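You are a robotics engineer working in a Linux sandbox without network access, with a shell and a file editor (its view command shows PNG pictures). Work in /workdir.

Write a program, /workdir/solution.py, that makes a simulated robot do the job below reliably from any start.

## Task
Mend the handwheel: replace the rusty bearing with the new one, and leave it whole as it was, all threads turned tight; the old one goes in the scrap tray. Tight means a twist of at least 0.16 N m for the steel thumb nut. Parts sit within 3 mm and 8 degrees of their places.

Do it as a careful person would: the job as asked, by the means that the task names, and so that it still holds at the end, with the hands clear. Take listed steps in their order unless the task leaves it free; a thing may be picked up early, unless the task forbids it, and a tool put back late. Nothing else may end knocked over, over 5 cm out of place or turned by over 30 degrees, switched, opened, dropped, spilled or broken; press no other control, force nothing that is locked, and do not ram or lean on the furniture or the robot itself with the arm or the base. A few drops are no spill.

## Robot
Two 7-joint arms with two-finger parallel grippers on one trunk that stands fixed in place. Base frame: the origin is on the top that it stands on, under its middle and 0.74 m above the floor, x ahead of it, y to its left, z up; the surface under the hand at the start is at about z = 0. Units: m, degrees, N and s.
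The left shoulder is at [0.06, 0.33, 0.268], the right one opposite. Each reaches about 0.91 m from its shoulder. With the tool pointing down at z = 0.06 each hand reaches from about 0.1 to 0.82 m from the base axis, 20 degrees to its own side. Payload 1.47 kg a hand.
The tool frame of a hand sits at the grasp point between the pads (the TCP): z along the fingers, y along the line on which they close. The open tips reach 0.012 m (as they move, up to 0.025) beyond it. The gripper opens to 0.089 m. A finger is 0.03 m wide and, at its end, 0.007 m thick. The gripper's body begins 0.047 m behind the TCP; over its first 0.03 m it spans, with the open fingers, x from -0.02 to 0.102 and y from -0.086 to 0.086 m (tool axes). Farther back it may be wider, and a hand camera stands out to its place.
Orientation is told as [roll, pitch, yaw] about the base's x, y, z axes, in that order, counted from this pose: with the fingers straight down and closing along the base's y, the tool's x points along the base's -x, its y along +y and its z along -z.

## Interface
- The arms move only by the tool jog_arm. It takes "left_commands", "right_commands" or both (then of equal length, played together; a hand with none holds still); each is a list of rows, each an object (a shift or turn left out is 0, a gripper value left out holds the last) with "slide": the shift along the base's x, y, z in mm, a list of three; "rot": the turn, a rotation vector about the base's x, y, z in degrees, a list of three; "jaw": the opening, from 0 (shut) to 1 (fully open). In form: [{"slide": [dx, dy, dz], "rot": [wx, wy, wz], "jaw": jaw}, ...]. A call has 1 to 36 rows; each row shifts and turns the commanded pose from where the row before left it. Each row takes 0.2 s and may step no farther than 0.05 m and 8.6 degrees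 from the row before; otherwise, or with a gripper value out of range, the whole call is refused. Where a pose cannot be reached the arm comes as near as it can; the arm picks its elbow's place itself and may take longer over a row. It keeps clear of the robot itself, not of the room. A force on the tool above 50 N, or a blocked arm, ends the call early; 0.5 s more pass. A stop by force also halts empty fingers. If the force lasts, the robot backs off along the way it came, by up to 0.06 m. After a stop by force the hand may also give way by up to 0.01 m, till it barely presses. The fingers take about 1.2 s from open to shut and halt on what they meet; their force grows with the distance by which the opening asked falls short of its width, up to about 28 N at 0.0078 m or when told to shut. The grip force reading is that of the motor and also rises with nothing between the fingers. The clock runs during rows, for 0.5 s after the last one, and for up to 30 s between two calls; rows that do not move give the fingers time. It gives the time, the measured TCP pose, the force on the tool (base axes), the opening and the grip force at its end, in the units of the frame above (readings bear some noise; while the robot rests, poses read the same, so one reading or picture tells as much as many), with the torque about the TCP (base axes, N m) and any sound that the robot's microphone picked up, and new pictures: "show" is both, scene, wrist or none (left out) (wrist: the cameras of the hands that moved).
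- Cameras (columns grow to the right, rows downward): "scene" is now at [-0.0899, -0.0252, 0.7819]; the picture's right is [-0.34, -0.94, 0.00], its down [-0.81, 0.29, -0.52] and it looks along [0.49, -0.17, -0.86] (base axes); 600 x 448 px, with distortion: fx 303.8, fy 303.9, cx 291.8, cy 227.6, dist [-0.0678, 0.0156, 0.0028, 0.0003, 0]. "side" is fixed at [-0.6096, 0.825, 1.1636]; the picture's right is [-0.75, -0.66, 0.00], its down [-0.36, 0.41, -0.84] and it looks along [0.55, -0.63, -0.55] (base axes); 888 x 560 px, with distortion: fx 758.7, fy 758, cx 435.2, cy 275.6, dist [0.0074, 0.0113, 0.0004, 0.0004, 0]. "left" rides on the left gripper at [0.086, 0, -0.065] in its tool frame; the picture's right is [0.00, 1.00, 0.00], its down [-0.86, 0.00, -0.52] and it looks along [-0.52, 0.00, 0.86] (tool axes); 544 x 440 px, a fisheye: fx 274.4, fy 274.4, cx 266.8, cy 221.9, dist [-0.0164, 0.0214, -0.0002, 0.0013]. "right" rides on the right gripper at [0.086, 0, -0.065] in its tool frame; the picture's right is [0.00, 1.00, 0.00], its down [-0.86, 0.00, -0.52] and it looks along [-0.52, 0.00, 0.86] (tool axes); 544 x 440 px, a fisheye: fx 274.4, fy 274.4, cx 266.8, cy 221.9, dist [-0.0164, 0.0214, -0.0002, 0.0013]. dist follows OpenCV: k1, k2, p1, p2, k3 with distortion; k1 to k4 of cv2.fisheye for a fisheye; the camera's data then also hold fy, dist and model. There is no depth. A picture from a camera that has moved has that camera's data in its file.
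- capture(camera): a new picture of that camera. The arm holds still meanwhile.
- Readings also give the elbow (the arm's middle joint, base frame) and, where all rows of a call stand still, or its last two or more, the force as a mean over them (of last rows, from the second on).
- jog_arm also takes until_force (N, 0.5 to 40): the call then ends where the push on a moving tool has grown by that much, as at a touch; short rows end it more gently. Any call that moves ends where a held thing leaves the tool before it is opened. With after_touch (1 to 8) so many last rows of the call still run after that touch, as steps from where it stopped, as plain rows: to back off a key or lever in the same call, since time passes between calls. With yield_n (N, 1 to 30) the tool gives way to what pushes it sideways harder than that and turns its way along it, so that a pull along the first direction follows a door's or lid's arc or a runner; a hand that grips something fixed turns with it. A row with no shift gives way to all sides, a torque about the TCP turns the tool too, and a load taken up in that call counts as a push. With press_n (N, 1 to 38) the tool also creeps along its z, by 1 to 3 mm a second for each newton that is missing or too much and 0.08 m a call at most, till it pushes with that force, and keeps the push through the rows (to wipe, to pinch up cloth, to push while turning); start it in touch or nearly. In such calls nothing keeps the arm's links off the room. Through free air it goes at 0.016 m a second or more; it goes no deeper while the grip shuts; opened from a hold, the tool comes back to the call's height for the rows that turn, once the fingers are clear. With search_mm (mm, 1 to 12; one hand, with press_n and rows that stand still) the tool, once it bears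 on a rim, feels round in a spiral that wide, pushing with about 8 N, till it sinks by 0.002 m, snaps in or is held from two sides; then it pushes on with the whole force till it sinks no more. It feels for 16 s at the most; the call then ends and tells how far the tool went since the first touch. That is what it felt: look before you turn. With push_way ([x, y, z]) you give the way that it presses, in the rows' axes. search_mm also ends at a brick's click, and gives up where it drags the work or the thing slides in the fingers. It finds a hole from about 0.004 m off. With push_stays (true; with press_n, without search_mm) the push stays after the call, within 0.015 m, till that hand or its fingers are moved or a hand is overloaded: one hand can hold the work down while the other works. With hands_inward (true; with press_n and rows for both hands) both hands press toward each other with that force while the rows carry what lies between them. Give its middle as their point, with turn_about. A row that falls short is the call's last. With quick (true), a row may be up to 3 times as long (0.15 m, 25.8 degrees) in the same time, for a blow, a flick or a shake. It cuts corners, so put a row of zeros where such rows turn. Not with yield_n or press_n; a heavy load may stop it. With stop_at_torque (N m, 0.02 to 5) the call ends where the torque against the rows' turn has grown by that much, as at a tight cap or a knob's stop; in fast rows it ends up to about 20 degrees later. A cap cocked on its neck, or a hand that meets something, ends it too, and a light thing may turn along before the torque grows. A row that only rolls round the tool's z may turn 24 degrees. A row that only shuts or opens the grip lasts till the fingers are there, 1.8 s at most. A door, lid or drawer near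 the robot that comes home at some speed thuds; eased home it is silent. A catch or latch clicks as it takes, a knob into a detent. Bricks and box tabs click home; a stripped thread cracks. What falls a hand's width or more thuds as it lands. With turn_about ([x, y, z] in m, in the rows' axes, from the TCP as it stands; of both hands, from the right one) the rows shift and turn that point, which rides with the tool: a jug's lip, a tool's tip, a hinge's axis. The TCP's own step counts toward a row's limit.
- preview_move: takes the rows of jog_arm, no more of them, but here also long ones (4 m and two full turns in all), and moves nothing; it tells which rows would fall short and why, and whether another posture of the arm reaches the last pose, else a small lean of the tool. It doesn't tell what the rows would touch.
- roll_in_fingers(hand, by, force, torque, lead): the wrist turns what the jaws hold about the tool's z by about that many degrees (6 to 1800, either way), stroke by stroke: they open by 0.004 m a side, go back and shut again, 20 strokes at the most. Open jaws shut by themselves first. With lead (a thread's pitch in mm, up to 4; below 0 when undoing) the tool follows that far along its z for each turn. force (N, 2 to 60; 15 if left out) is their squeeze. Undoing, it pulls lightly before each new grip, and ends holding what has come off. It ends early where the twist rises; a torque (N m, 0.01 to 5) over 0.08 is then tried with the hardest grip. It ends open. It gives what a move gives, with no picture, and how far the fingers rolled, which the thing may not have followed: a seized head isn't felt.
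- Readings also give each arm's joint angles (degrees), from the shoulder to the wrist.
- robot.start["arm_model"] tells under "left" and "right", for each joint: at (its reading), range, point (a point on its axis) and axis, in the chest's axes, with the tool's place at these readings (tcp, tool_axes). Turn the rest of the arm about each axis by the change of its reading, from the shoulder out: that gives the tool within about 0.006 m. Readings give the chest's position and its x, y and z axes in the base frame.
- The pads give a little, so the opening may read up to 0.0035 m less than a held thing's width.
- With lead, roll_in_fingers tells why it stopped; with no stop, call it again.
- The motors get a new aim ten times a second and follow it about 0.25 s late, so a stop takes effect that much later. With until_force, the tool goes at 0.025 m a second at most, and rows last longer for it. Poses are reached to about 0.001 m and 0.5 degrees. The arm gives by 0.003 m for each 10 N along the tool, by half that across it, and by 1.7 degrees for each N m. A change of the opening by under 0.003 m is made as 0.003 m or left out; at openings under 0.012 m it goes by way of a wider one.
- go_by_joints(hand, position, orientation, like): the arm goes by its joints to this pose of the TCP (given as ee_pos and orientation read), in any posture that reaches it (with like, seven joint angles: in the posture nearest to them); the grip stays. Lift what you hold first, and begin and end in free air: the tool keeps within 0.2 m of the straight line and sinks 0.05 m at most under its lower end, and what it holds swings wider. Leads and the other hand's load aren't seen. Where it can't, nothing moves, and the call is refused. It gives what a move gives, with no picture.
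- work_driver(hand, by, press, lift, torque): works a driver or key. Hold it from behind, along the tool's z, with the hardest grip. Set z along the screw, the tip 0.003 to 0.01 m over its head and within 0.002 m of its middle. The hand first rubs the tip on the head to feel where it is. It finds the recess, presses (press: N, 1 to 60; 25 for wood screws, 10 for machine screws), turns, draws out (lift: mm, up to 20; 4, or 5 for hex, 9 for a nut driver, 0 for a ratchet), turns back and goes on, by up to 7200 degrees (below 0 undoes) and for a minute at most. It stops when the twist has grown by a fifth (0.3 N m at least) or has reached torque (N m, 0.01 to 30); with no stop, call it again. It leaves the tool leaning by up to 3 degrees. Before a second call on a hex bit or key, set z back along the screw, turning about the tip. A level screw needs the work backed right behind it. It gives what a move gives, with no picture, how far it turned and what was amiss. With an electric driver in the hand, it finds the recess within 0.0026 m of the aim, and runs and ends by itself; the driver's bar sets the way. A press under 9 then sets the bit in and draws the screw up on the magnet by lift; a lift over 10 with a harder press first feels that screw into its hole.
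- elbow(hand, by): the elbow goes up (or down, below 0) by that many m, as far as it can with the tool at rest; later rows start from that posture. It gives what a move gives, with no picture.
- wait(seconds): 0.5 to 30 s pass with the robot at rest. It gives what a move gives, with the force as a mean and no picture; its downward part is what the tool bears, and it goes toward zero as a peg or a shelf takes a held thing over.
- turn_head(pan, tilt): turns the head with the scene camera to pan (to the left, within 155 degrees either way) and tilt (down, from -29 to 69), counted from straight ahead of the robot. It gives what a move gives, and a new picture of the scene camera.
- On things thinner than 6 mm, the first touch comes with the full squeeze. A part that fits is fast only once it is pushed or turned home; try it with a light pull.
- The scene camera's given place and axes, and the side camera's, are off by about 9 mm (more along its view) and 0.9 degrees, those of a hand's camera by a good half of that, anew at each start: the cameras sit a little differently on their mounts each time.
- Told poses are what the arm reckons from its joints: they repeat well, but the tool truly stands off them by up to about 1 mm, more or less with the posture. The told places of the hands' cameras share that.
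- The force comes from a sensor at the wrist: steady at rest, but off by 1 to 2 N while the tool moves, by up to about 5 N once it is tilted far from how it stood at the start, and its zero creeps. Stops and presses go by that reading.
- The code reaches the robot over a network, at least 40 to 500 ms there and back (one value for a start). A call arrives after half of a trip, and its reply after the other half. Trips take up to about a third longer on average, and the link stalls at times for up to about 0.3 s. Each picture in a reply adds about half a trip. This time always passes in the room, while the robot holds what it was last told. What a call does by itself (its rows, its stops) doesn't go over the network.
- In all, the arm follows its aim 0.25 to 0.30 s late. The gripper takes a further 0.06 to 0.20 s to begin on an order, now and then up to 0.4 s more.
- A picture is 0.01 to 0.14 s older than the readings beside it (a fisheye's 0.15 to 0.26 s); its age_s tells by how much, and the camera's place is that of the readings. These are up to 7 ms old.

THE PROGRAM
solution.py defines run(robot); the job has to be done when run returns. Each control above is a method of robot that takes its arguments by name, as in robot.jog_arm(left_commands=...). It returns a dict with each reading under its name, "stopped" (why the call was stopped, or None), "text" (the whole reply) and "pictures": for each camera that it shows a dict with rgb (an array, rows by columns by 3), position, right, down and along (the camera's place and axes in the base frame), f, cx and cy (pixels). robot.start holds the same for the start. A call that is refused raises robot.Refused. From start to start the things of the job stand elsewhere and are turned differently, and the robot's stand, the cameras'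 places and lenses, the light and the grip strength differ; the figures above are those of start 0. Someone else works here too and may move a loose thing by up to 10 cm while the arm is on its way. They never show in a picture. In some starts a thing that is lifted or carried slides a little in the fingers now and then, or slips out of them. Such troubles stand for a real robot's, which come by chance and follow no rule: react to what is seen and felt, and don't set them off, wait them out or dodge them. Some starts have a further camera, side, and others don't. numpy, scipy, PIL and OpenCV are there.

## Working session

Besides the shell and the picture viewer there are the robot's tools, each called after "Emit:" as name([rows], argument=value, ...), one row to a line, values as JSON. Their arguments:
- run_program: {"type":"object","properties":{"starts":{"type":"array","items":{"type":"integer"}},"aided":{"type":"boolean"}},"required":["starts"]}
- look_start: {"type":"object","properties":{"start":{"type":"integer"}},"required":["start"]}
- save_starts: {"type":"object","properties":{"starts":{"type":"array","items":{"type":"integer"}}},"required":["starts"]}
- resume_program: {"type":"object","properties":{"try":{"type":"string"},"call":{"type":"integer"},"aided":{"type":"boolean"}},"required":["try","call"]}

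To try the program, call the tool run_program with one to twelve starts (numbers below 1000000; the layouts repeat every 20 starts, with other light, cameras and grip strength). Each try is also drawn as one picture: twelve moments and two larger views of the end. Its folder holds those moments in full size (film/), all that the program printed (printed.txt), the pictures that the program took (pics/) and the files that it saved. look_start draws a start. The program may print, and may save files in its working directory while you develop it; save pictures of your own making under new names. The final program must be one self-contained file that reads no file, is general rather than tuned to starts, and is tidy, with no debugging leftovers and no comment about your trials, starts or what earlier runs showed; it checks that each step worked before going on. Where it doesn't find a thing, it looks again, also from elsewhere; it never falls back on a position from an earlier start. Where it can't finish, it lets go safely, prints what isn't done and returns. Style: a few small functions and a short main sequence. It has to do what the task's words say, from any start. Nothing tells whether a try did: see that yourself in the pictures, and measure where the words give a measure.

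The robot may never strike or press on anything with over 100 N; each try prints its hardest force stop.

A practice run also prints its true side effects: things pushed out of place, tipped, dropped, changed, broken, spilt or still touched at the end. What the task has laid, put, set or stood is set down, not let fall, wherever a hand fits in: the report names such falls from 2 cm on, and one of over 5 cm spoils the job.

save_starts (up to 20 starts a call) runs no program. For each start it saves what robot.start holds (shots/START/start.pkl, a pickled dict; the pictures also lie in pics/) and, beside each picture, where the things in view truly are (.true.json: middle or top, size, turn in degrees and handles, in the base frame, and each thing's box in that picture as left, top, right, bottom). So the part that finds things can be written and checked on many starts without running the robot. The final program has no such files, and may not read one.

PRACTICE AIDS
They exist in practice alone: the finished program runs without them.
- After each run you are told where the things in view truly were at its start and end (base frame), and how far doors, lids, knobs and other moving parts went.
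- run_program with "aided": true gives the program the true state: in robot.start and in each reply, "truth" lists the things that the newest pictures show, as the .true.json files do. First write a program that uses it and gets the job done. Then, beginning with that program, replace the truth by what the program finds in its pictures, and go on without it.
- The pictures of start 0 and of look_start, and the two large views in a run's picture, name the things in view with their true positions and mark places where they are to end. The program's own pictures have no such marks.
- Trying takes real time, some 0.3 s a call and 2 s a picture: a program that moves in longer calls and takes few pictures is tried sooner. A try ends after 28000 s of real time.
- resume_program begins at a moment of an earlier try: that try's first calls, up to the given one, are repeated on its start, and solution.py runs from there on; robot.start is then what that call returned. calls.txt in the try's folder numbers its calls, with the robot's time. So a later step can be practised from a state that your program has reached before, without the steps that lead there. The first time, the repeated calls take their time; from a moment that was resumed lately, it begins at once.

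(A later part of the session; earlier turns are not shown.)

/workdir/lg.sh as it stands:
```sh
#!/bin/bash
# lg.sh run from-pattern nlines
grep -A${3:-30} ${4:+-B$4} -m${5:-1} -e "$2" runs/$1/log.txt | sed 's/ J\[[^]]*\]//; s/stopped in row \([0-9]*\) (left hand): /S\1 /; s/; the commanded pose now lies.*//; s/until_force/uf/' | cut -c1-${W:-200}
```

Emit:
run_program(starts=[132,133,134,135,136,137,138,139,140,141,142,147], aided=false)

```text
start 132: the program ran to its end; ended at 726 s after 425 calls; force stops 0; side effects: none; picture: runs/048_start132/film.png
truly, at the start (base frame, m): new bearing middle [0.037, -0.175, 0.007], turned -126.0 degrees; graduated dial middle [0.132, 0.02, 0.086], turned -90.0 degrees; red handwheel middle [0.132, 0.02, 0.13], turned -90.0 degrees; brass washer middle [0.132, 0.02, 0.125], turned -90.0 degrees; steel thumb nut middle [0.132, 0.02, 0.136], turned -90.0 degrees; rusty bearing middle [0.132, 0.02, 0.057], turned -90.0 degrees; scrap tray top [0.302, -0.17, 0.004], turned 90.0 degrees; handwheel leaflet middle [0.474, 0.006, 0.133], turned -87.0 degrees; scrap tray middle [0.302, -0.17, 0.012], turned -90.0 degrees
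truly, at the end (base frame, m): new bearing middle [0.132, 0.02, 0.057], turned 176.0 degrees; graduated dial middle [0.132, 0.02, 0.086], turned -89.0 degrees; red handwheel middle [0.132, 0.02, 0.13], turned -90.0 degrees; brass washer middle [0.133, 0.02, 0.125], turned -89.0 degrees; steel thumb nut middle [0.132, 0.02, 0.136], turned -44.0 degrees; rusty bearing middle [0.303, -0.171, 0.011], turned 73.0 degrees; scrap tray top [0.302, -0.17, 0.004], turned 90.0 degrees; scrap tray middle [0.302, -0.17, 0.012], turned -90.0 degrees; handwheel leaflet middle [0.474, 0.006, 0.133], turned -87.0 degrees
Trying again: the new bearing slipped out of the fingers.
Trying again: the dial slipped out of the fingers.

start 133: the program ran to its end; ended at 669 s after 393 calls; force stops 0; side effects: none; picture: runs/048_start133/film.png
truly, at the start (base frame, m): new bearing middle [0.386, -0.128, 0.007], turned -171.0 degrees; graduated dial middle [0.282, -0.03, 0.086], turned -90.0 degrees; red handwheel middle [0.282, -0.03, 0.13], turned -90.0 degrees; brass washer middle [0.282, -0.03, 0.125], turned -90.0 degrees; steel thumb nut middle [0.282, -0.03, 0.136], turned -90.0 degrees; scrap tray top [0.231, -0.184, 0.004], turned 85.0 degrees; handwheel leaflet middle [0.589, 0.053, 0.133], turned -85.0 degrees; scrap tray middle [0.231, -0.184, 0.012], turned -95.0 degrees
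truly, at the end (base frame, m): new bearing middle [0.282, -0.03, 0.057], turned 166.0 degrees; graduated dial middle [0.282, -0.03, 0.086], turned -88.0 degrees; red handwheel middle [0.282, -0.03, 0.13], turned -91.0 degrees; brass washer middle [0.282, -0.03, 0.125], turned -165.0 degrees; steel thumb nut middle [0.282, -0.03, 0.136], turned -51.0 degrees; rusty bearing middle [0.231, -0.185, 0.011], turned -123.0 degrees; scrap tray top [0.231, -0.184, 0.004], turned 85.0 degrees; scrap tray middle [0.231, -0.184, 0.012], turned -95.0 degrees; handwheel leaflet middle [0.589, 0.053, 0.133], turned -85.0 degrees
Trying again: the dial slipped out of the fingers.

start 134: the program ran to its end; ended at 658 s after 375 calls; force stops 0; side effects: none; picture: runs/048_start134/film.png
truly, at the start (base frame, m): new bearing middle [0.129, -0.178, 0.007], turned -120.0 degrees; graduated dial middle [0.132, 0.02, 0.086], turned -90.0 degrees; red handwheel middle [0.132, 0.02, 0.13], turned -90.0 degrees; brass washer middle [0.132, 0.02, 0.125], turned -90.0 degrees; steel thumb nut middle [0.132, 0.02, 0.136], turned -90.0 degrees; rusty bearing middle [0.132, 0.02, 0.057], turned -90.0 degrees; scrap tray top [0.302, -0.17, 0.004], turned 90.0 degrees; handwheel leaflet middle [0.48, -0.01, 0.133], turned -94.0 degrees; scrap tray middle [0.302, -0.17, 0.012], turned -90.0 degrees
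truly, at the end (base frame, m): new bearing middle [0.132, 0.02, 0.057], turned -145.0 degrees; graduated dial middle [0.132, 0.02, 0.086], turned -90.0 degrees; red handwheel middle [0.132, 0.02, 0.13], turned -89.0 degrees; brass washer middle [0.133, 0.02, 0.125], turned -89.0 degrees; steel thumb nut middle [0.132, 0.02, 0.136], turned -43.0 degrees; rusty bearing middle [0.302, -0.169, 0.011], turned 73.0 degrees; scrap tray top [0.302, -0.17, 0.004], turned 90.0 degrees; scrap tray middle [0.302, -0.17, 0.012], turned -90.0 degrees; handwheel leaflet middle [0.48, -0.01, 0.133], turned -94.0 degrees

start 135: the program ran to its end; ended at 689 s after 368 calls; force stops 0; side effects: none; picture: runs/048_start135/film.png
truly, at the start (base frame, m): new bearing middle [0.339, 0.042, 0.007], turned 160.0 degrees; graduated dial middle [0.232, 0.12, 0.086], turned -90.0 degrees; red handwheel middle [0.232, 0.12, 0.13], turned -90.0 degrees; brass washer middle [0.232, 0.12, 0.125], turned -90.0 degrees; steel thumb nut middle [0.232, 0.12, 0.136], turned -90.0 degrees; scrap tray top [0.22, -0.091, 0.004], turned -24.0 degrees; handwheel leaflet middle [0.538, 0.019, 0.133], turned -79.0 degrees; scrap tray middle [0.22, -0.091, 0.012], turned 156.0 degrees
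truly, at the end (base frame, m): new bearing middle [0.232, 0.12, 0.057], turned -54.0 degrees; graduated dial middle [0.232, 0.12, 0.086], turned -94.0 degrees; red handwheel middle [0.232, 0.12, 0.13], turned -90.0 degrees; brass washer middle [0.232, 0.12, 0.125], turned -79.0 degrees; steel thumb nut middle [0.232, 0.12, 0.136], turned -42.0 degrees; rusty bearing middle [0.221, -0.093, 0.011], turned -63.0 degrees; scrap tray top [0.22, -0.091, 0.004], turned -24.0 degrees; scrap tray middle [0.22, -0.091, 0.012], turned 156.0 degrees; handwheel leaflet middle [0.538, 0.019, 0.133], turned -79.0 degrees

start 136: the program ran to its end; ended at 665 s after 384 calls; force stops 0; side effects: none; picture: runs/048_start136/film.png
truly, at the start (base frame, m): new bearing middle [0.228, -0.106, 0.007], turned 142.0 degrees; graduated dial middle [0.282, 0.07, 0.086], turned -90.0 degrees; red handwheel middle [0.282, 0.07, 0.13], turned -90.0 degrees; brass washer middle [0.282, 0.07, 0.125], turned -90.0 degrees; steel thumb nut middle [0.282, 0.07, 0.136], turned -90.0 degrees; rusty bearing middle [0.282, 0.07, 0.057], turned -90.0 degrees; scrap tray top [0.452, -0.12, 0.004], turned 90.0 degrees; handwheel leaflet middle [0.595, 0.181, 0.133], turned -82.0 degrees; scrap tray middle [0.452, -0.12, 0.012], turned -90.0 degrees
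truly, at the end (base frame, m): new bearing middle [0.282, 0.07, 0.057], turned 173.0 degrees; graduated dial middle [0.282, 0.07, 0.086], turned -90.0 degrees; red handwheel middle [0.282, 0.07, 0.13], turned -90.0 degrees; brass washer middle [0.282, 0.069, 0.125], turned 167.0 degrees; steel thumb nut middle [0.282, 0.07, 0.136], turned -48.0 degrees; rusty bearing middle [0.452, -0.119, 0.011], turned 75.0 degrees; scrap tray top [0.452, -0.12, 0.004], turned 90.0 degrees; handwheel leaflet middle [0.595, 0.181, 0.133], turned -82.0 degrees; scrap tray middle [0.452, -0.12, 0.012], turned -90.0 degrees

start 137: the program ran to its end; ended at 899 s after 475 calls; force stops 0; side effects: none; picture: runs/048_start137/film.png
truly, at the start (base frame, m): new bearing middle [0.338, -0.041, 0.007], turned 91.0 degrees; graduated dial middle [0.282, 0.07, 0.086], turned -90.0 degrees; red handwheel middle [0.282, 0.07, 0.13], turned -90.0 degrees; brass washer middle [0.282, 0.07, 0.125], turned -90.0 degrees; steel thumb nut middle [0.282, 0.07, 0.136], turned -90.0 degrees; rusty bearing middle [0.282, 0.07, 0.057], turned -90.0 degrees; scrap tray top [0.452, -0.12, 0.004], turned 90.0 degrees; handwheel leaflet middle [0.586, 0.186, 0.133], turned -104.0 degrees; scrap tray middle [0.452, -0.12, 0.012], turned -90.0 degrees; short spacer middle [0.332, 0.445, 0.012], turned -90.0 degrees
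truly, at the end (base frame, m): new bearing middle [0.282, 0.07, 0.057], turned -98.0 degrees; graduated dial middle [0.282, 0.07, 0.086], turned -91.0 degrees; red handwheel middle [0.282, 0.07, 0.13], turned -90.0 degrees; brass washer middle [0.281, 0.07, 0.125], turned -88.0 degrees; steel thumb nut middle [0.282, 0.07, 0.136], turned -38.0 degrees; rusty bearing middle [0.452, -0.12, 0.011], turned 56.0 degrees; scrap tray top [0.452, -0.12, 0.004], turned 90.0 degrees; handwheel leaflet middle [0.586, 0.186, 0.133], turned -104.0 degrees; scrap tray middle [0.452, -0.12, 0.012], turned -90.0 degrees
Trying again: the washer slipped out of the fingers.
Trying again: the dial slipped out of the fingers.
Trying again: the rusty bearing slipped out of the fingers.
Trying again: the new bearing slipped out of the fingers.
Trying again: the collar slipped out of the fingers.

start 138: the program ran to its end; ended at 604 s after 368 calls; force stops 0; side effects: none; picture: runs/048_start138/film.png
truly, at the start (base frame, m): new bearing middle [0.324, -0.06, 0.007], turned 106.0 degrees; graduated dial middle [0.232, -0.13, 0.086], turned -90.0 degrees; red handwheel middle [0.232, -0.13, 0.13], turned -90.0 degrees; brass washer middle [0.232, -0.13, 0.125], turned -90.0 degrees; steel thumb nut middle [0.232, -0.13, 0.136], turned -90.0 degrees; rusty bearing middle [0.232, -0.13, 0.057], turned -90.0 degrees; scrap tray top [0.31, -0.261, 0.004], turned -78.0 degrees; handwheel leaflet middle [0.533, -0.059, 0.133], turned -88.0 degrees
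truly, at the end (base frame, m): new bearing middle [0.232, -0.13, 0.057], turned 78.0 degrees; graduated dial middle [0.232, -0.13, 0.086], turned -90.0 degrees; red handwheel middle [0.232, -0.13, 0.13], turned -90.0 degrees; brass washer middle [0.233, -0.13, 0.125], turned -91.0 degrees; steel thumb nut middle [0.232, -0.13, 0.136], turned -62.0 degrees; rusty bearing middle [0.31, -0.262, 0.011], turned -87.0 degrees; scrap tray top [0.31, -0.261, 0.004], turned -78.0 degrees; scrap tray middle [0.31, -0.261, 0.012], turned 102.0 degrees; handwheel leaflet middle [0.533, -0.059, 0.133], turned -88.0 degrees

start 139: the program ran to its end; ended at 702 s after 366 calls; force stops 0; side effects: none; picture: runs/048_start139/film.png
truly, at the start (base frame, m): new bearing middle [0.283, -0.035, 0.007], turned 108.0 degrees; graduated dial middle [0.282, 0.07, 0.086], turned -90.0 degrees; red handwheel middle [0.282, 0.07, 0.13], turned -90.0 degrees; brass washer middle [0.282, 0.07, 0.125], turned -90.0 degrees; steel thumb nut middle [0.282, 0.07, 0.136], turned -90.0 degrees; rusty bearing middle [0.282, 0.07, 0.057], turned -90.0 degrees; scrap tray top [0.452, -0.12, 0.004], turned 90.0 degrees; handwheel leaflet middle [0.515, 0.183, 0.133], turned -100.0 degrees; scrap tray middle [0.452, -0.12, 0.012], turned -90.0 degrees
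truly, at the end (base frame, m): new bearing middle [0.282, 0.07, 0.057], turned 72.0 degrees; graduated dial middle [0.282, 0.07, 0.086], turned -89.0 degrees; red handwheel middle [0.282, 0.07, 0.13], turned -90.0 degrees; brass washer middle [0.283, 0.07, 0.125], turned -149.0 degrees; steel thumb nut middle [0.282, 0.07, 0.136], turned -61.0 degrees; rusty bearing middle [0.453, -0.121, 0.011], turned -135.0 degrees; scrap tray top [0.452, -0.12, 0.004], turned 90.0 degrees; handwheel leaflet middle [0.515, 0.183, 0.133], turned -100.0 degrees; scrap tray middle [0.452, -0.12, 0.012], turned -90.0 degrees

start 140: the program ran to its end; ended at 694 s after 416 calls; force stops 0; side effects: none; picture: runs/048_start140/film.png
truly, at the start (base frame, m): new bearing middle [0.209, -0.346, 0.007], turned 44.0 degrees; graduated dial middle [0.282, -0.13, 0.086], turned -90.0 degrees; red handwheel middle [0.282, -0.13, 0.13], turned -90.0 degrees; brass washer middle [0.282, -0.13, 0.125], turned -90.0 degrees; steel thumb nut middle [0.282, -0.13, 0.136], turned -90.0 degrees; rusty bearing middle [0.282, -0.13, 0.057], turned -90.0 degrees; scrap tray top [0.452, -0.32, 0.004], turned 90.0 degrees; scrap tray middle [0.452, -0.32, 0.012], turned -90.0 degrees; handwheel leaflet middle [0.617, -0.057, 0.133], turned -91.0 degrees
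truly, at the end (base frame, m): new bearing middle [0.282, -0.13, 0.057], turned 31.0 degrees; graduated dial middle [0.282, -0.13, 0.086], turned -91.0 degrees; red handwheel middle [0.282, -0.13, 0.13], turned -90.0 degrees; brass washer middle [0.282, -0.131, 0.125], turned -89.0 degrees; steel thumb nut middle [0.282, -0.13, 0.136], turned -81.0 degrees; rusty bearing middle [0.452, -0.321, 0.011], turned -48.0 degrees; scrap tray top [0.452, -0.32, 0.004], turned 90.0 degrees; scrap tray middle [0.452, -0.32, 0.012], turned -90.0 degrees; handwheel leaflet middle [0.618, -0.057, 0.133], turned -91.0 degrees
Trying again: the rusty bearing slipped out of the fingers.
Trying again: the rusty bearing had to be moved first.

start 141: the program ran to its end; ended at 674 s after 369 calls; force stops 0; side effects: none; picture: runs/048_start141/film.png
truly, at the start (base frame, m): new bearing middle [0.222, -0.287, 0.007], turned -160.0 degrees; graduated dial middle [0.232, -0.08, 0.086], turned -90.0 degrees; red handwheel middle [0.232, -0.08, 0.13], turned -90.0 degrees; brass washer middle [0.232, -0.08, 0.125], turned -90.0 degrees; steel thumb nut middle [0.232, -0.08, 0.136], turned -90.0 degrees; rusty bearing middle [0.232, -0.08, 0.057], turned -90.0 degrees; scrap tray top [0.402, -0.27, 0.004], turned 90.0 degrees; handwheel leaflet middle [0.583, -0.143, 0.133], turned -93.0 degrees
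truly, at the end (base frame, m): new bearing middle [0.232, -0.08, 0.057], turned -168.0 degrees; graduated dial middle [0.232, -0.08, 0.086], turned -90.0 degrees; red handwheel middle [0.232, -0.08, 0.13], turned -90.0 degrees; brass washer middle [0.233, -0.079, 0.125], turned -88.0 degrees; steel thumb nut middle [0.232, -0.08, 0.136], turned -60.0 degrees; rusty bearing middle [0.403, -0.269, 0.011], turned 52.0 degrees; scrap tray top [0.402, -0.27, 0.004], turned 90.0 degrees; scrap tray middle [0.402, -0.27, 0.012], turned -90.0 degrees; handwheel leaflet middle [0.583, -0.143, 0.133], turned -93.0 degrees

start 142: the program ran to its end; ended at 644 s after 367 calls; force stops 0; side effects: none; picture: runs/048_start142/film.png
truly, at the start (base frame, m): new bearing middle [0.364, -0.016, 0.007], turned 108.0 degrees; graduated dial middle [0.282, 0.07, 0.086], turned -90.0 degrees; red handwheel middle [0.282, 0.07, 0.13], turned -90.0 degrees; brass washer middle [0.282, 0.07, 0.125], turned -90.0 degrees; steel thumb nut middle [0.282, 0.07, 0.136], turned -90.0 degrees; rusty bearing middle [0.282, 0.07, 0.057], turned -90.0 degrees; scrap tray top [0.452, -0.12, 0.004], turned 90.0 degrees; scrap tray middle [0.452, -0.12, 0.012], turned -90.0 degrees; handwheel leaflet middle [0.548, 0.182, 0.133], turned -89.0 degrees
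truly, at the end (base frame, m): new bearing middle [0.282, 0.07, 0.057], turned -72.0 degrees; graduated dial middle [0.282, 0.07, 0.086], turned -90.0 degrees; red handwheel middle [0.282, 0.07, 0.13], turned -90.0 degrees; brass washer middle [0.283, 0.07, 0.125], turned -90.0 degrees; steel thumb nut middle [0.282, 0.07, 0.136], turned -43.0 degrees; rusty bearing middle [0.454, -0.121, 0.011], turned 45.0 degrees; scrap tray top [0.452, -0.12, 0.004], turned 90.0 degrees; handwheel leaflet middle [0.548, 0.182, 0.133], turned -89.0 degrees; scrap tray middle [0.452, -0.12, 0.012], turned -90.0 degrees

start 147: the program ran to its end; ended at 639 s after 372 calls; force stops 0; side effects: none; picture: runs/048_start147/film.png
truly, at the start (base frame, m): new bearing middle [0.218, -0.161, 0.007], turned -73.0 degrees; graduated dial middle [0.232, 0.12, 0.086], turned -90.0 degrees; red handwheel middle [0.232, 0.12, 0.13], turned -90.0 degrees; brass washer middle [0.232, 0.12, 0.125], turned -90.0 degrees; steel thumb nut middle [0.232, 0.12, 0.136], turned -90.0 degrees; scrap tray top [0.402, -0.07, 0.004], turned 90.0 degrees; handwheel leaflet middle [0.524, 0.23, 0.133], turned -102.0 degrees; scrap tray middle [0.402, -0.07, 0.012], turned -90.0 degrees
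truly, at the end (base frame, m): new bearing middle [0.232, 0.12, 0.057], turned -52.0 degrees; graduated dial middle [0.232, 0.12, 0.086], turned -91.0 degrees; red handwheel middle [0.232, 0.12, 0.13], turned -90.0 degrees; brass washer middle [0.233, 0.12, 0.125], turned -88.0 degrees; steel thumb nut middle [0.232, 0.12, 0.136], turned -43.0 degrees; rusty bearing middle [0.402, -0.068, 0.011], turned 61.0 degrees; scrap tray top [0.402, -0.07, 0.004], turned 90.0 degrees; handwheel leaflet middle [0.524, 0.23, 0.133], turned -102.0 degrees; scrap tray middle [0.402, -0.07, 0.012], turned -90.0 degrees
```

View /workdir/runs/048_start137/film.png

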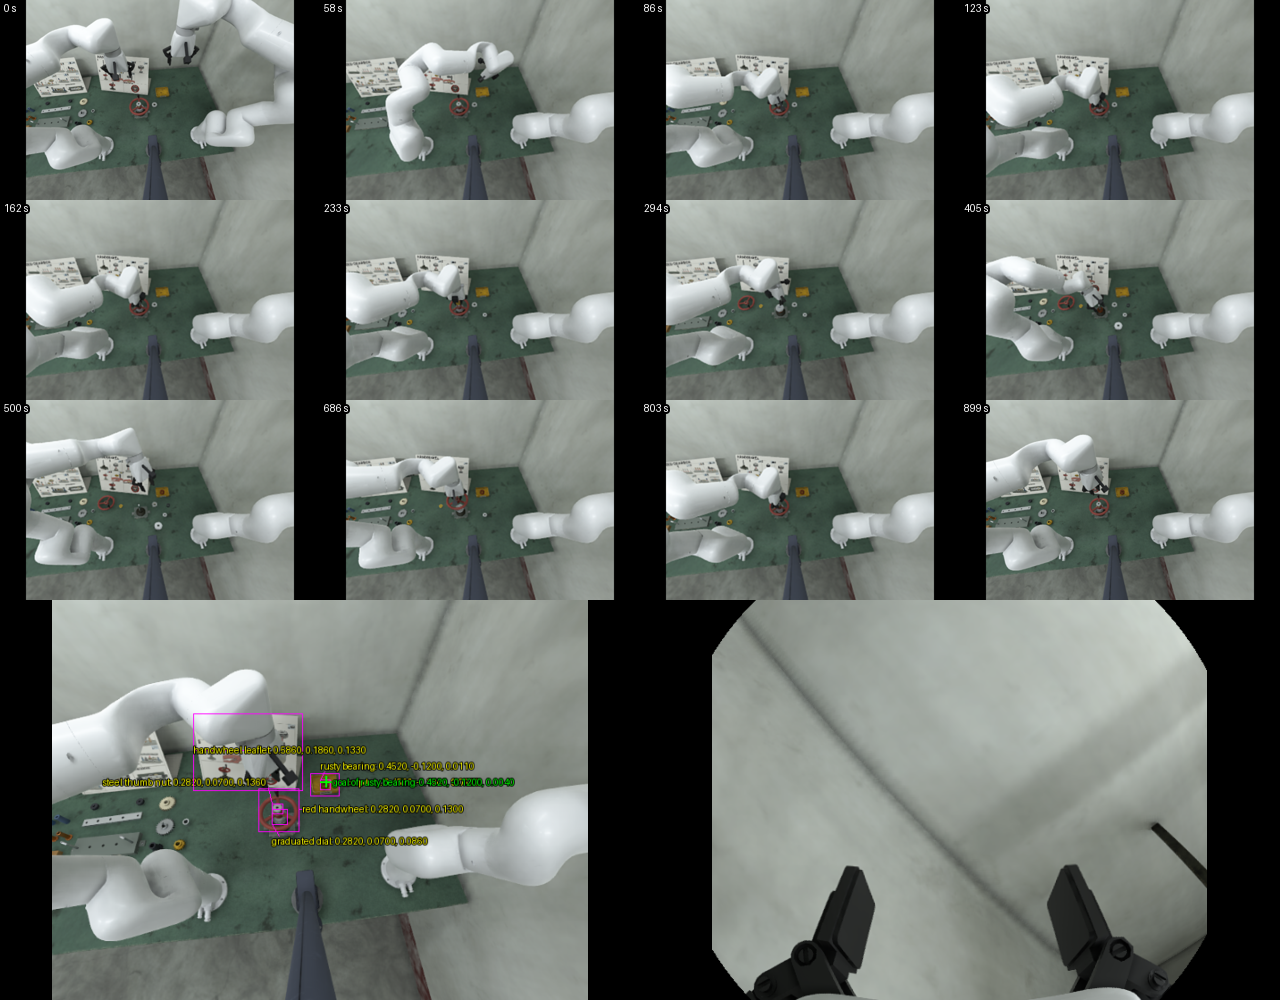

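```bash
cd /workdir && cp main.py main_v048.py && cat main.py dev.py > solution.py
```

```text
(no output)
```

Emit:
run_program(starts=[143,144,145,146,148,149,150,151,152,153,154,155], aided=true)

```text
start 143: the program ran to its end; ended at 713 s after 371 calls; force stops 0; side effects: none; picture: runs/049_start143/film.png
truly, at the start (base frame, m): new bearing middle [0.267, 0.02, 0.007], turned -111.0 degrees; graduated dial middle [0.232, 0.12, 0.086], turned -90.0 degrees; red handwheel middle [0.232, 0.12, 0.13], turned -90.0 degrees; brass washer middle [0.232, 0.12, 0.125], turned -90.0 degrees; steel thumb nut middle [0.232, 0.12, 0.136], turned -90.0 degrees; rusty bearing middle [0.232, 0.12, 0.057], turned -90.0 degrees; scrap tray top [0.171, -0.125, 0.004], turned -2.0 degrees; handwheel leaflet middle [0.473, 0.061, 0.133], turned -95.0 degrees; scrap tray middle [0.171, -0.125, 0.012], turned 178.0 degrees
truly, at the end (base frame, m): new bearing middle [0.232, 0.12, 0.057], turned 43.0 degrees; graduated dial middle [0.232, 0.12, 0.086], turned -89.0 degrees; red handwheel middle [0.232, 0.12, 0.13], turned -89.0 degrees; brass washer middle [0.233, 0.12, 0.125], turned -89.0 degrees; steel thumb nut middle [0.232, 0.12, 0.136], turned -40.0 degrees; rusty bearing middle [0.172, -0.126, 0.011], turned -40.0 degrees; scrap tray top [0.171, -0.125, 0.004], turned -2.0 degrees; handwheel leaflet middle [0.473, 0.061, 0.133], turned -95.0 degrees; scrap tray middle [0.171, -0.125, 0.012], turned 178.0 degrees

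start 144: the program ran to its end; ended at 626 s after 371 calls; force stops 0; side effects: none; picture: runs/049_start144/film.png
truly, at the start (base frame, m): new bearing middle [0.092, -0.037, 0.007], turned -113.0 degrees; graduated dial middle [0.232, 0.12, 0.086], turned -90.0 degrees; red handwheel middle [0.232, 0.12, 0.13], turned -90.0 degrees; brass washer middle [0.232, 0.12, 0.125], turned -90.0 degrees; steel thumb nut middle [0.232, 0.12, 0.136], turned -90.0 degrees; rusty bearing middle [0.232, 0.12, 0.057], turned -90.0 degrees; scrap tray top [0.257, -0.097, 0.004], turned 34.0 degrees; handwheel leaflet middle [0.482, 0.126, 0.133], turned -85.0 degrees; scrap tray middle [0.257, -0.097, 0.012], turned -146.0 degrees
truly, at the end (base frame, m): new bearing middle [0.232, 0.12, 0.057], turned -80.0 degrees; graduated dial middle [0.232, 0.12, 0.086], turned -89.0 degrees; red handwheel middle [0.232, 0.12, 0.13], turned -91.0 degrees; brass washer middle [0.231, 0.12, 0.125], turned -89.0 degrees; steel thumb nut middle [0.232, 0.12, 0.136], turned -47.0 degrees; rusty bearing middle [0.258, -0.098, 0.011], turned 30.0 degrees; scrap tray top [0.257, -0.097, 0.004], turned 34.0 degrees; handwheel leaflet middle [0.482, 0.126, 0.133], turned -85.0 degrees; scrap tray middle [0.257, -0.097, 0.012], turned -146.0 degrees

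start 145: the program ran to its end; ended at 698 s after 400 calls; force stops 0; side effects: none; picture: runs/049_start145/film.png
truly, at the start (base frame, m): new bearing middle [0.297, -0.096, 0.007], turned 38.0 degrees; graduated dial middle [0.232, -0.03, 0.086], turned -90.0 degrees; red handwheel middle [0.232, -0.03, 0.13], turned -90.0 degrees; brass washer middle [0.232, -0.03, 0.125], turned -90.0 degrees; steel thumb nut middle [0.232, -0.03, 0.136], turned -90.0 degrees; rusty bearing middle [0.232, -0.03, 0.057], turned -90.0 degrees; scrap tray top [0.402, -0.22, 0.004], turned 90.0 degrees; handwheel leaflet middle [0.573, -0.137, 0.133], turned -91.0 degrees; scrap tray middle [0.402, -0.22, 0.012], turned -90.0 degrees
truly, at the end (base frame, m): new bearing middle [0.232, -0.03, 0.057], turned 34.0 degrees; graduated dial middle [0.232, -0.03, 0.086], turned -90.0 degrees; red handwheel middle [0.232, -0.03, 0.13], turned -90.0 degrees; brass washer middle [0.233, -0.03, 0.125], turned -85.0 degrees; steel thumb nut middle [0.232, -0.03, 0.136], turned -52.0 degrees; rusty bearing middle [0.404, -0.219, 0.011], turned 52.0 degrees; scrap tray top [0.402, -0.22, 0.004], turned 90.0 degrees; scrap tray middle [0.402, -0.22, 0.012], turned -90.0 degrees; handwheel leaflet middle [0.573, -0.137, 0.133], turned -91.0 degrees
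Trying again: the new bearing had to be moved first.

start 146: the program ran to its end; ended at 769 s after 369 calls; force stops 0; side effects: none; picture: runs/049_start146/film.png
truly, at the start (base frame, m): new bearing middle [0.238, -0.01, 0.007], turned -114.0 degrees; graduated dial middle [0.282, 0.07, 0.086], turned -90.0 degrees; red handwheel middle [0.282, 0.07, 0.13], turned -90.0 degrees; brass washer middle [0.282, 0.07, 0.125], turned -90.0 degrees; steel thumb nut middle [0.282, 0.07, 0.136], turned -90.0 degrees; rusty bearing middle [0.282, 0.07, 0.057], turned -90.0 degrees; scrap tray top [0.452, -0.12, 0.004], turned 90.0 degrees; scrap tray middle [0.452, -0.12, 0.012], turned -90.0 degrees; handwheel leaflet middle [0.623, 0.062, 0.133], turned -88.0 degrees
truly, at the end (base frame, m): graduated dial middle [0.282, 0.07, 0.086], turned -92.0 degrees; red handwheel middle [0.282, 0.07, 0.13], turned -90.0 degrees; brass washer middle [0.282, 0.07, 0.125], turned -89.0 degrees; steel thumb nut middle [0.282, 0.07, 0.136], turned -46.0 degrees; rusty bearing middle [0.453, -0.119, 0.011], turned 59.0 degrees; scrap tray top [0.452, -0.12, 0.004], turned 90.0 degrees; scrap tray middle [0.452, -0.12, 0.012], turned -90.0 degrees; handwheel leaflet middle [0.623, 0.062, 0.133], turned -88.0 degrees

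start 148: the program ran to its end; ended at 731 s after 379 calls; force stops 0; side effects: none; picture: runs/049_start148/film.png
truly, at the start (base frame, m): new bearing middle [0.357, -0.009, 0.007], turned 178.0 degrees; graduated dial middle [0.282, 0.07, 0.086], turned -90.0 degrees; red handwheel middle [0.282, 0.07, 0.13], turned -90.0 degrees; brass washer middle [0.282, 0.07, 0.125], turned -90.0 degrees; steel thumb nut middle [0.282, 0.07, 0.136], turned -90.0 degrees; rusty bearing middle [0.282, 0.07, 0.057], turned -90.0 degrees; scrap tray top [0.452, -0.12, 0.004], turned 90.0 degrees; handwheel leaflet middle [0.538, 0.188, 0.133], turned -90.0 degrees; scrap tray middle [0.452, -0.12, 0.012], turned -90.0 degrees
truly, at the end (base frame, m): new bearing middle [0.282, 0.07, 0.057], turned -4.0 degrees; graduated dial middle [0.282, 0.07, 0.086], turned -92.0 degrees; red handwheel middle [0.282, 0.07, 0.13], turned -90.0 degrees; brass washer middle [0.282, 0.069, 0.125], turned -49.0 degrees; steel thumb nut middle [0.282, 0.07, 0.136], turned -46.0 degrees; rusty bearing middle [0.452, -0.121, 0.011], turned 45.0 degrees; scrap tray top [0.452, -0.12, 0.004], turned 90.0 degrees; handwheel leaflet middle [0.538, 0.188, 0.133], turned -90.0 degrees; scrap tray middle [0.452, -0.12, 0.012], turned -90.0 degrees

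start 149: the program ran to its end; ended at 648 s after 388 calls; force stops 0; side effects: none; picture: runs/049_start149/film.png
truly, at the start (base frame, m): new bearing middle [0.227, -0.042, 0.007], turned 33.0 degrees; graduated dial middle [0.282, 0.07, 0.086], turned -90.0 degrees; red handwheel middle [0.282, 0.07, 0.13], turned -90.0 degrees; brass washer middle [0.282, 0.07, 0.125], turned -90.0 degrees; steel thumb nut middle [0.282, 0.07, 0.136], turned -90.0 degrees; scrap tray top [0.353, -0.079, 0.004], turned -118.0 degrees; scrap tray middle [0.353, -0.079, 0.012], turned 62.0 degrees; handwheel leaflet middle [0.567, -0.003, 0.133], turned -87.0 degrees
truly, at the end (base frame, m): new bearing middle [0.282, 0.07, 0.057], turned 50.0 degrees; graduated dial middle [0.282, 0.07, 0.086], turned -92.0 degrees; red handwheel middle [0.282, 0.07, 0.13], turned -91.0 degrees; brass washer middle [0.283, 0.07, 0.125], turned 15.0 degrees; steel thumb nut middle [0.282, 0.07, 0.136], turned -38.0 degrees; rusty bearing middle [0.353, -0.079, 0.011], turned -140.0 degrees; scrap tray top [0.353, -0.079, 0.004], turned -118.0 degrees; scrap tray middle [0.353, -0.079, 0.012], turned 62.0 degrees; handwheel leaflet middle [0.567, -0.003, 0.133], turned -87.0 degrees
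Trying again: the washer slipped out of the fingers.

start 150: the program ran to its end; ended at 820 s after 425 calls; force stops 0; side effects: none; picture: runs/049_start150/film.png
truly, at the start (base frame, m): new bearing middle [0.372, 0.028, 0.007], turned -74.0 degrees; graduated dial middle [0.282, 0.07, 0.086], turned -90.0 degrees; red handwheel middle [0.282, 0.07, 0.13], turned -90.0 degrees; brass washer middle [0.282, 0.07, 0.125], turned -90.0 degrees; steel thumb nut middle [0.282, 0.07, 0.136], turned -90.0 degrees; rusty bearing middle [0.282, 0.07, 0.057], turned -90.0 degrees; scrap tray top [0.452, -0.12, 0.004], turned 90.0 degrees; scrap tray middle [0.452, -0.12, 0.012], turned -90.0 degrees; handwheel leaflet middle [0.639, 0.143, 0.133], turned -89.0 degrees; short spacer middle [0.332, 0.445, 0.012], turned -90.0 degrees
truly, at the end (base frame, m): new bearing middle [0.282, 0.07, 0.057], turned -65.0 degrees; graduated dial middle [0.282, 0.07, 0.086], turned -91.0 degrees; red handwheel middle [0.282, 0.07, 0.13], turned -90.0 degrees; brass washer middle [0.283, 0.07, 0.125], turned -89.0 degrees; steel thumb nut middle [0.282, 0.07, 0.136], turned -44.0 degrees; rusty bearing middle [0.451, -0.121, 0.011], turned 45.0 degrees; scrap tray top [0.452, -0.12, 0.004], turned 90.0 degrees; scrap tray middle [0.452, -0.12, 0.012], turned -90.0 degrees; handwheel leaflet middle [0.639, 0.143, 0.133], turned -89.0 degrees
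Trying again: the dial slipped out of the fingers.
Trying again: the dial slipped out of the fingers.
Trying again: the wheel slipped out of the fingers.

start 151: the program ran to its end; ended at 628 s after 365 calls; force stops 0; side effects: none; picture: runs/049_start151/film.png
truly, at the start (base frame, m): new bearing middle [0.282, 0.021, 0.007], turned 25.0 degrees; graduated dial middle [0.182, 0.07, 0.086], turned -90.0 degrees; red handwheel middle [0.182, 0.07, 0.13], turned -90.0 degrees; brass washer middle [0.182, 0.07, 0.125], turned -90.0 degrees; steel thumb nut middle [0.182, 0.07, 0.136], turned -90.0 degrees; rusty bearing middle [0.182, 0.07, 0.057], turned -90.0 degrees; scrap tray top [0.251, -0.101, 0.004], turned -76.0 degrees; handwheel leaflet middle [0.471, 0.053, 0.133], turned -76.0 degrees; scrap tray middle [0.251, -0.101, 0.012], turned 104.0 degrees; short spacer middle [0.232, 0.445, 0.012], turned -90.0 degrees
truly, at the end (base frame, m): new bearing middle [0.182, 0.07, 0.057], turned -34.0 degrees; graduated dial middle [0.182, 0.07, 0.086], turned -90.0 degrees; red handwheel middle [0.182, 0.07, 0.13], turned -91.0 degrees; brass washer middle [0.182, 0.07, 0.125], turned -88.0 degrees; steel thumb nut middle [0.182, 0.07, 0.136], turned -51.0 degrees; rusty bearing middle [0.251, -0.1, 0.011], turned -92.0 degrees; scrap tray top [0.251, -0.101, 0.004], turned -76.0 degrees; scrap tray middle [0.251, -0.101, 0.012], turned 104.0 degrees; handwheel leaflet middle [0.471, 0.053, 0.133], turned -76.0 degrees

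start 152: the program ran to its end; ended at 711 s after 385 calls; force stops 0; side effects: none; picture: runs/049_start152/film.png
truly, at the start (base frame, m): new bearing middle [0.037, -0.175, 0.007], turned -126.0 degrees; graduated dial middle [0.132, 0.02, 0.086], turned -90.0 degrees; red handwheel middle [0.132, 0.02, 0.13], turned -90.0 degrees; brass washer middle [0.132, 0.02, 0.125], turned -90.0 degrees; steel thumb nut middle [0.132, 0.02, 0.136], turned -90.0 degrees; rusty bearing middle [0.132, 0.02, 0.057], turned -90.0 degrees; scrap tray top [0.302, -0.17, 0.004], turned 90.0 degrees; handwheel leaflet middle [0.474, 0.006, 0.133], turned -87.0 degrees; scrap tray middle [0.302, -0.17, 0.012], turned -90.0 degrees
truly, at the end (base frame, m): new bearing middle [0.132, 0.02, 0.057], turned -156.0 degrees; graduated dial middle [0.132, 0.02, 0.086], turned -90.0 degrees; red handwheel middle [0.132, 0.02, 0.13], turned -89.0 degrees; brass washer middle [0.132, 0.02, 0.125], turned -78.0 degrees; steel thumb nut middle [0.132, 0.02, 0.136], turned -42.0 degrees; rusty bearing middle [0.302, -0.169, 0.011], turned 78.0 degrees; scrap tray top [0.302, -0.17, 0.004], turned 90.0 degrees; scrap tray middle [0.302, -0.17, 0.012], turned -90.0 degrees; handwheel leaflet middle [0.474, 0.006, 0.133], turned -87.0 degrees

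start 153: the program ran to its end; ended at 664 s after 389 calls; force stops 0; side effects: none; picture: runs/049_start153/film.png
truly, at the start (base frame, m): new bearing middle [0.386, -0.128, 0.007], turned -171.0 degrees; graduated dial middle [0.282, -0.03, 0.086], turned -90.0 degrees; red handwheel middle [0.282, -0.03, 0.13], turned -90.0 degrees; brass washer middle [0.282, -0.03, 0.125], turned -90.0 degrees; steel thumb nut middle [0.282, -0.03, 0.136], turned -90.0 degrees; scrap tray top [0.231, -0.184, 0.004], turned 85.0 degrees; handwheel leaflet middle [0.589, 0.053, 0.133], turned -85.0 degrees; scrap tray middle [0.231, -0.184, 0.012], turned -95.0 degrees; short spacer middle [0.332, 0.345, 0.012], turned -90.0 degrees
truly, at the end (base frame, m): new bearing middle [0.282, -0.03, 0.057], turned 170.0 degrees; graduated dial middle [0.282, -0.03, 0.086], turned -88.0 degrees; red handwheel middle [0.282, -0.03, 0.13], turned -91.0 degrees; brass washer middle [0.283, -0.03, 0.125], turned -164.0 degrees; steel thumb nut middle [0.282, -0.03, 0.136], turned -48.0 degrees; rusty bearing middle [0.23, -0.184, 0.011], turned -118.0 degrees; scrap tray top [0.231, -0.184, 0.004], turned 85.0 degrees; scrap tray middle [0.231, -0.184, 0.012], turned -95.0 degrees; handwheel leaflet middle [0.589, 0.053, 0.133], turned -85.0 degrees
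Trying again: the nut slipped out of the fingers.

start 154: the program ran to its end; ended at 648 s after 376 calls; force stops 0; side effects: none; picture: runs/049_start154/film.png
truly, at the start (base frame, m): new bearing middle [0.129, -0.178, 0.007], turned -120.0 degrees; graduated dial middle [0.132, 0.02, 0.086], turned -90.0 degrees; red handwheel middle [0.132, 0.02, 0.13], turned -90.0 degrees; brass washer middle [0.132, 0.02, 0.125], turned -90.0 degrees; steel thumb nut middle [0.132, 0.02, 0.136], turned -90.0 degrees; rusty bearing middle [0.132, 0.02, 0.057], turned -90.0 degrees; scrap tray top [0.302, -0.17, 0.004], turned 90.0 degrees; handwheel leaflet middle [0.48, -0.01, 0.133], turned -94.0 degrees; scrap tray middle [0.302, -0.17, 0.012], turned -90.0 degrees
truly, at the end (base frame, m): new bearing middle [0.132, 0.02, 0.057], turned -144.0 degrees; graduated dial middle [0.132, 0.02, 0.086], turned -90.0 degrees; red handwheel middle [0.132, 0.02, 0.13], turned -91.0 degrees; brass washer middle [0.133, 0.02, 0.125], turned -90.0 degrees; steel thumb nut middle [0.132, 0.02, 0.136], turned -45.0 degrees; rusty bearing middle [0.302, -0.17, 0.011], turned 73.0 degrees; scrap tray top [0.302, -0.17, 0.004], turned 90.0 degrees; scrap tray middle [0.302, -0.17, 0.012], turned -90.0 degrees; handwheel leaflet middle [0.48, -0.01, 0.133], turned -94.0 degrees

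start 155: the program ran to its end; ended at 654 s after 383 calls; force stops 0; side effects: none; picture: runs/049_start155/film.png
truly, at the start (base frame, m): new bearing middle [0.339, 0.042, 0.007], turned 160.0 degrees; graduated dial middle [0.232, 0.12, 0.086], turned -90.0 degrees; red handwheel middle [0.232, 0.12, 0.13], turned -90.0 degrees; brass washer middle [0.232, 0.12, 0.125], turned -90.0 degrees; steel thumb nut middle [0.232, 0.12, 0.136], turned -90.0 degrees; rusty bearing middle [0.232, 0.12, 0.057], turned -90.0 degrees; scrap tray top [0.22, -0.091, 0.004], turned -24.0 degrees; handwheel leaflet middle [0.538, 0.019, 0.133], turned -79.0 degrees; scrap tray middle [0.22, -0.091, 0.012], turned 156.0 degrees
truly, at the end (base frame, m): new bearing middle [0.232, 0.12, 0.057], turned -54.0 degrees; graduated dial middle [0.232, 0.12, 0.086], turned -91.0 degrees; red handwheel middle [0.232, 0.12, 0.13], turned -90.0 degrees; brass washer middle [0.233, 0.12, 0.125], turned -88.0 degrees; steel thumb nut middle [0.232, 0.12, 0.136], turned -39.0 degrees; rusty bearing middle [0.22, -0.091, 0.011], turned -63.0 degrees; scrap tray top [0.22, -0.091, 0.004], turned -24.0 degrees; scrap tray middle [0.22, -0.091, 0.012], turned 156.0 degrees; handwheel leaflet middle [0.538, 0.019, 0.133], turned -79.0 degrees
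```

```bash
cd /workdir && cp main.py solution.py && for d in runs/049_start*; do echo -n "$d  "; sed -n '/== tighten/,/== inspect/p' $d/log.txt | grep -o 'M\[[^]]*\]' | tail -8 | sed 's/.*, //; s/\]//' | tr '\n' ' '; grep -ci 'crack' $d/log.txt; done; W=200 ./lg.sh 049_start146 'mount new bearing' 14 0; grep -h -o 'sound[^;]*' runs/049_start*/log.txt | cut -c1-80 | sort | uniq -c
```

```text
runs/049_start143  -0.04 -0.11 -0.02 -0.03 0.15 0.21 0.25 -0.03 0
runs/049_start144  -0.12 0.0 0.0 0.16 0.2 0.25 0.3 0.0 0
runs/049_start145  -0.11 0.0 -0.01 0.13 0.16 0.23 0.28 0.0 0
runs/049_start146  -0.11 -0.01 0.0 0.13 0.18 0.22 0.28 0.0 0
runs/049_start148  -0.1 0.0 0.0 0.14 0.16 0.22 0.28 0.0 0
runs/049_start149  0.0 -0.13 -0.01 0.0 0.16 0.22 0.26 0.0 0
runs/049_start150  -0.11 -0.03 -0.02 0.09 0.13 0.16 0.24 -0.02 0
runs/049_start151  0.02 0.01 0.0 -0.08 0.0 0.02 0.27 0.0 0
runs/049_start152  -0.14 -0.01 0.0 0.14 0.16 0.21 0.28 -0.01 0
runs/049_start153  -0.01 -0.12 0.0 0.02 0.17 0.21 0.26 0.0 0
runs/049_start154  -0.15 0.01 0.02 0.2 0.21 0.26 0.29 0.01 0
runs/049_start155  0.01 -0.13 0.01 0.0 0.18 0.23 0.27 0.01 0
== mount new bearing
 PLAN new bearing [0.2813 0.0702 0.064 ] yaw 220 swing 90 0.6s
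  #199 421s jog5  p[0.2741, 0.065, 0.2093] o[0.2, 29.8, -139.5] F[0.1, 0.1, -1.3] M[-0.02, 0.02, 0.0] g0.0417 
 GRIP new bearing #200 point [ 0.9 -0.  17.3] fit [ 0.6  0.  17.7] 0.0  lean 30.0 -> 30.0 m0.84 top [0.2812 0.071  0.1942] TRUE [0.282, 0.072, 0.188] yaw -116.0 tilt 0 z [0.181, 0.195] OFF [ 1.2 -0.3 
  #201 424s jog3  p[0.2734, 0.0638, 0.1797] o[0.1, 29.8, -139.5] F[0.1, 0.0, -0.9] M[-0.03, 0.04, 0.0] g0.0417 
 GRIP new bearing #202 point [ 0.6  0.  17.7] fit [ 1.1 -0.  17.8] 0.0  lean 30.0 -> 30.0 m0.88 top [0.2808 0.0701 0.1648] TRUE [0.282, 0.071, 0.158] yaw -116.0 tilt 0 z [0.151, 0.165] OFF [1.8 0.1 0.
  #203 426s jog2  p[0.2745, 0.0634, 0.1727] o[0.0, 30.4, -139.6] F[0.3, -0.2, -1.0] M[0.01, 0.07, 0.03] g0.0417 
  #204 433s jog33 uf=7 p[0.274, 0.0631, 0.0785] o[-0.1, 30.3, -139.7] F[-1.0, -0.7, 0.8] M[-0.03, 0.01, 0.0] g0.0417 S33 TOUCH
  #205 435s jog1  jaw0.054 p[0.274, 0.0639, 0.0783] o[-0.1, 30.4, -139.7] F[0.0, 0.0, 0.2] M[-0.01, 0.02, 0.0] g0.0540 
  #206 437s jog6  p[0.2744, 0.0639, 0.2095] o[-0.1, 30.3, -139.7] F[0.2, 0.1, -0.1] M[-0.01, 0.02, 0.0] g0.0540 
== reach collar 
  #207 438s jog1  jaw0.046 p[0.2744, 0.0637, 0.2096] o[-0.1, 30.4, -139.7] F[0.2, -0.1, -0.1] M[0.01, 0.03, 0.01] g0.0459 
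 PLAN collar [0.4198 0.1497 0.012 ] yaw 108 swing -45 0.4s
  #210 444s jog16  p[0.4202, 0.1499, 0.2099] o[0.1, 0.0, 108.3] F[0.3, 0.2, 0.0] M[-0.03, 0.06, 0.0] g0.0459 
 LOCATE collar #211 [0.4198 0.1497 0.012 ] -> [0.4194 0.1491 0.012 ] -21.9 m1.00 TRUE [0.42, 0.149, 0.006] yaw -116.0 tilt 0 z [0.0, 0.012]
```

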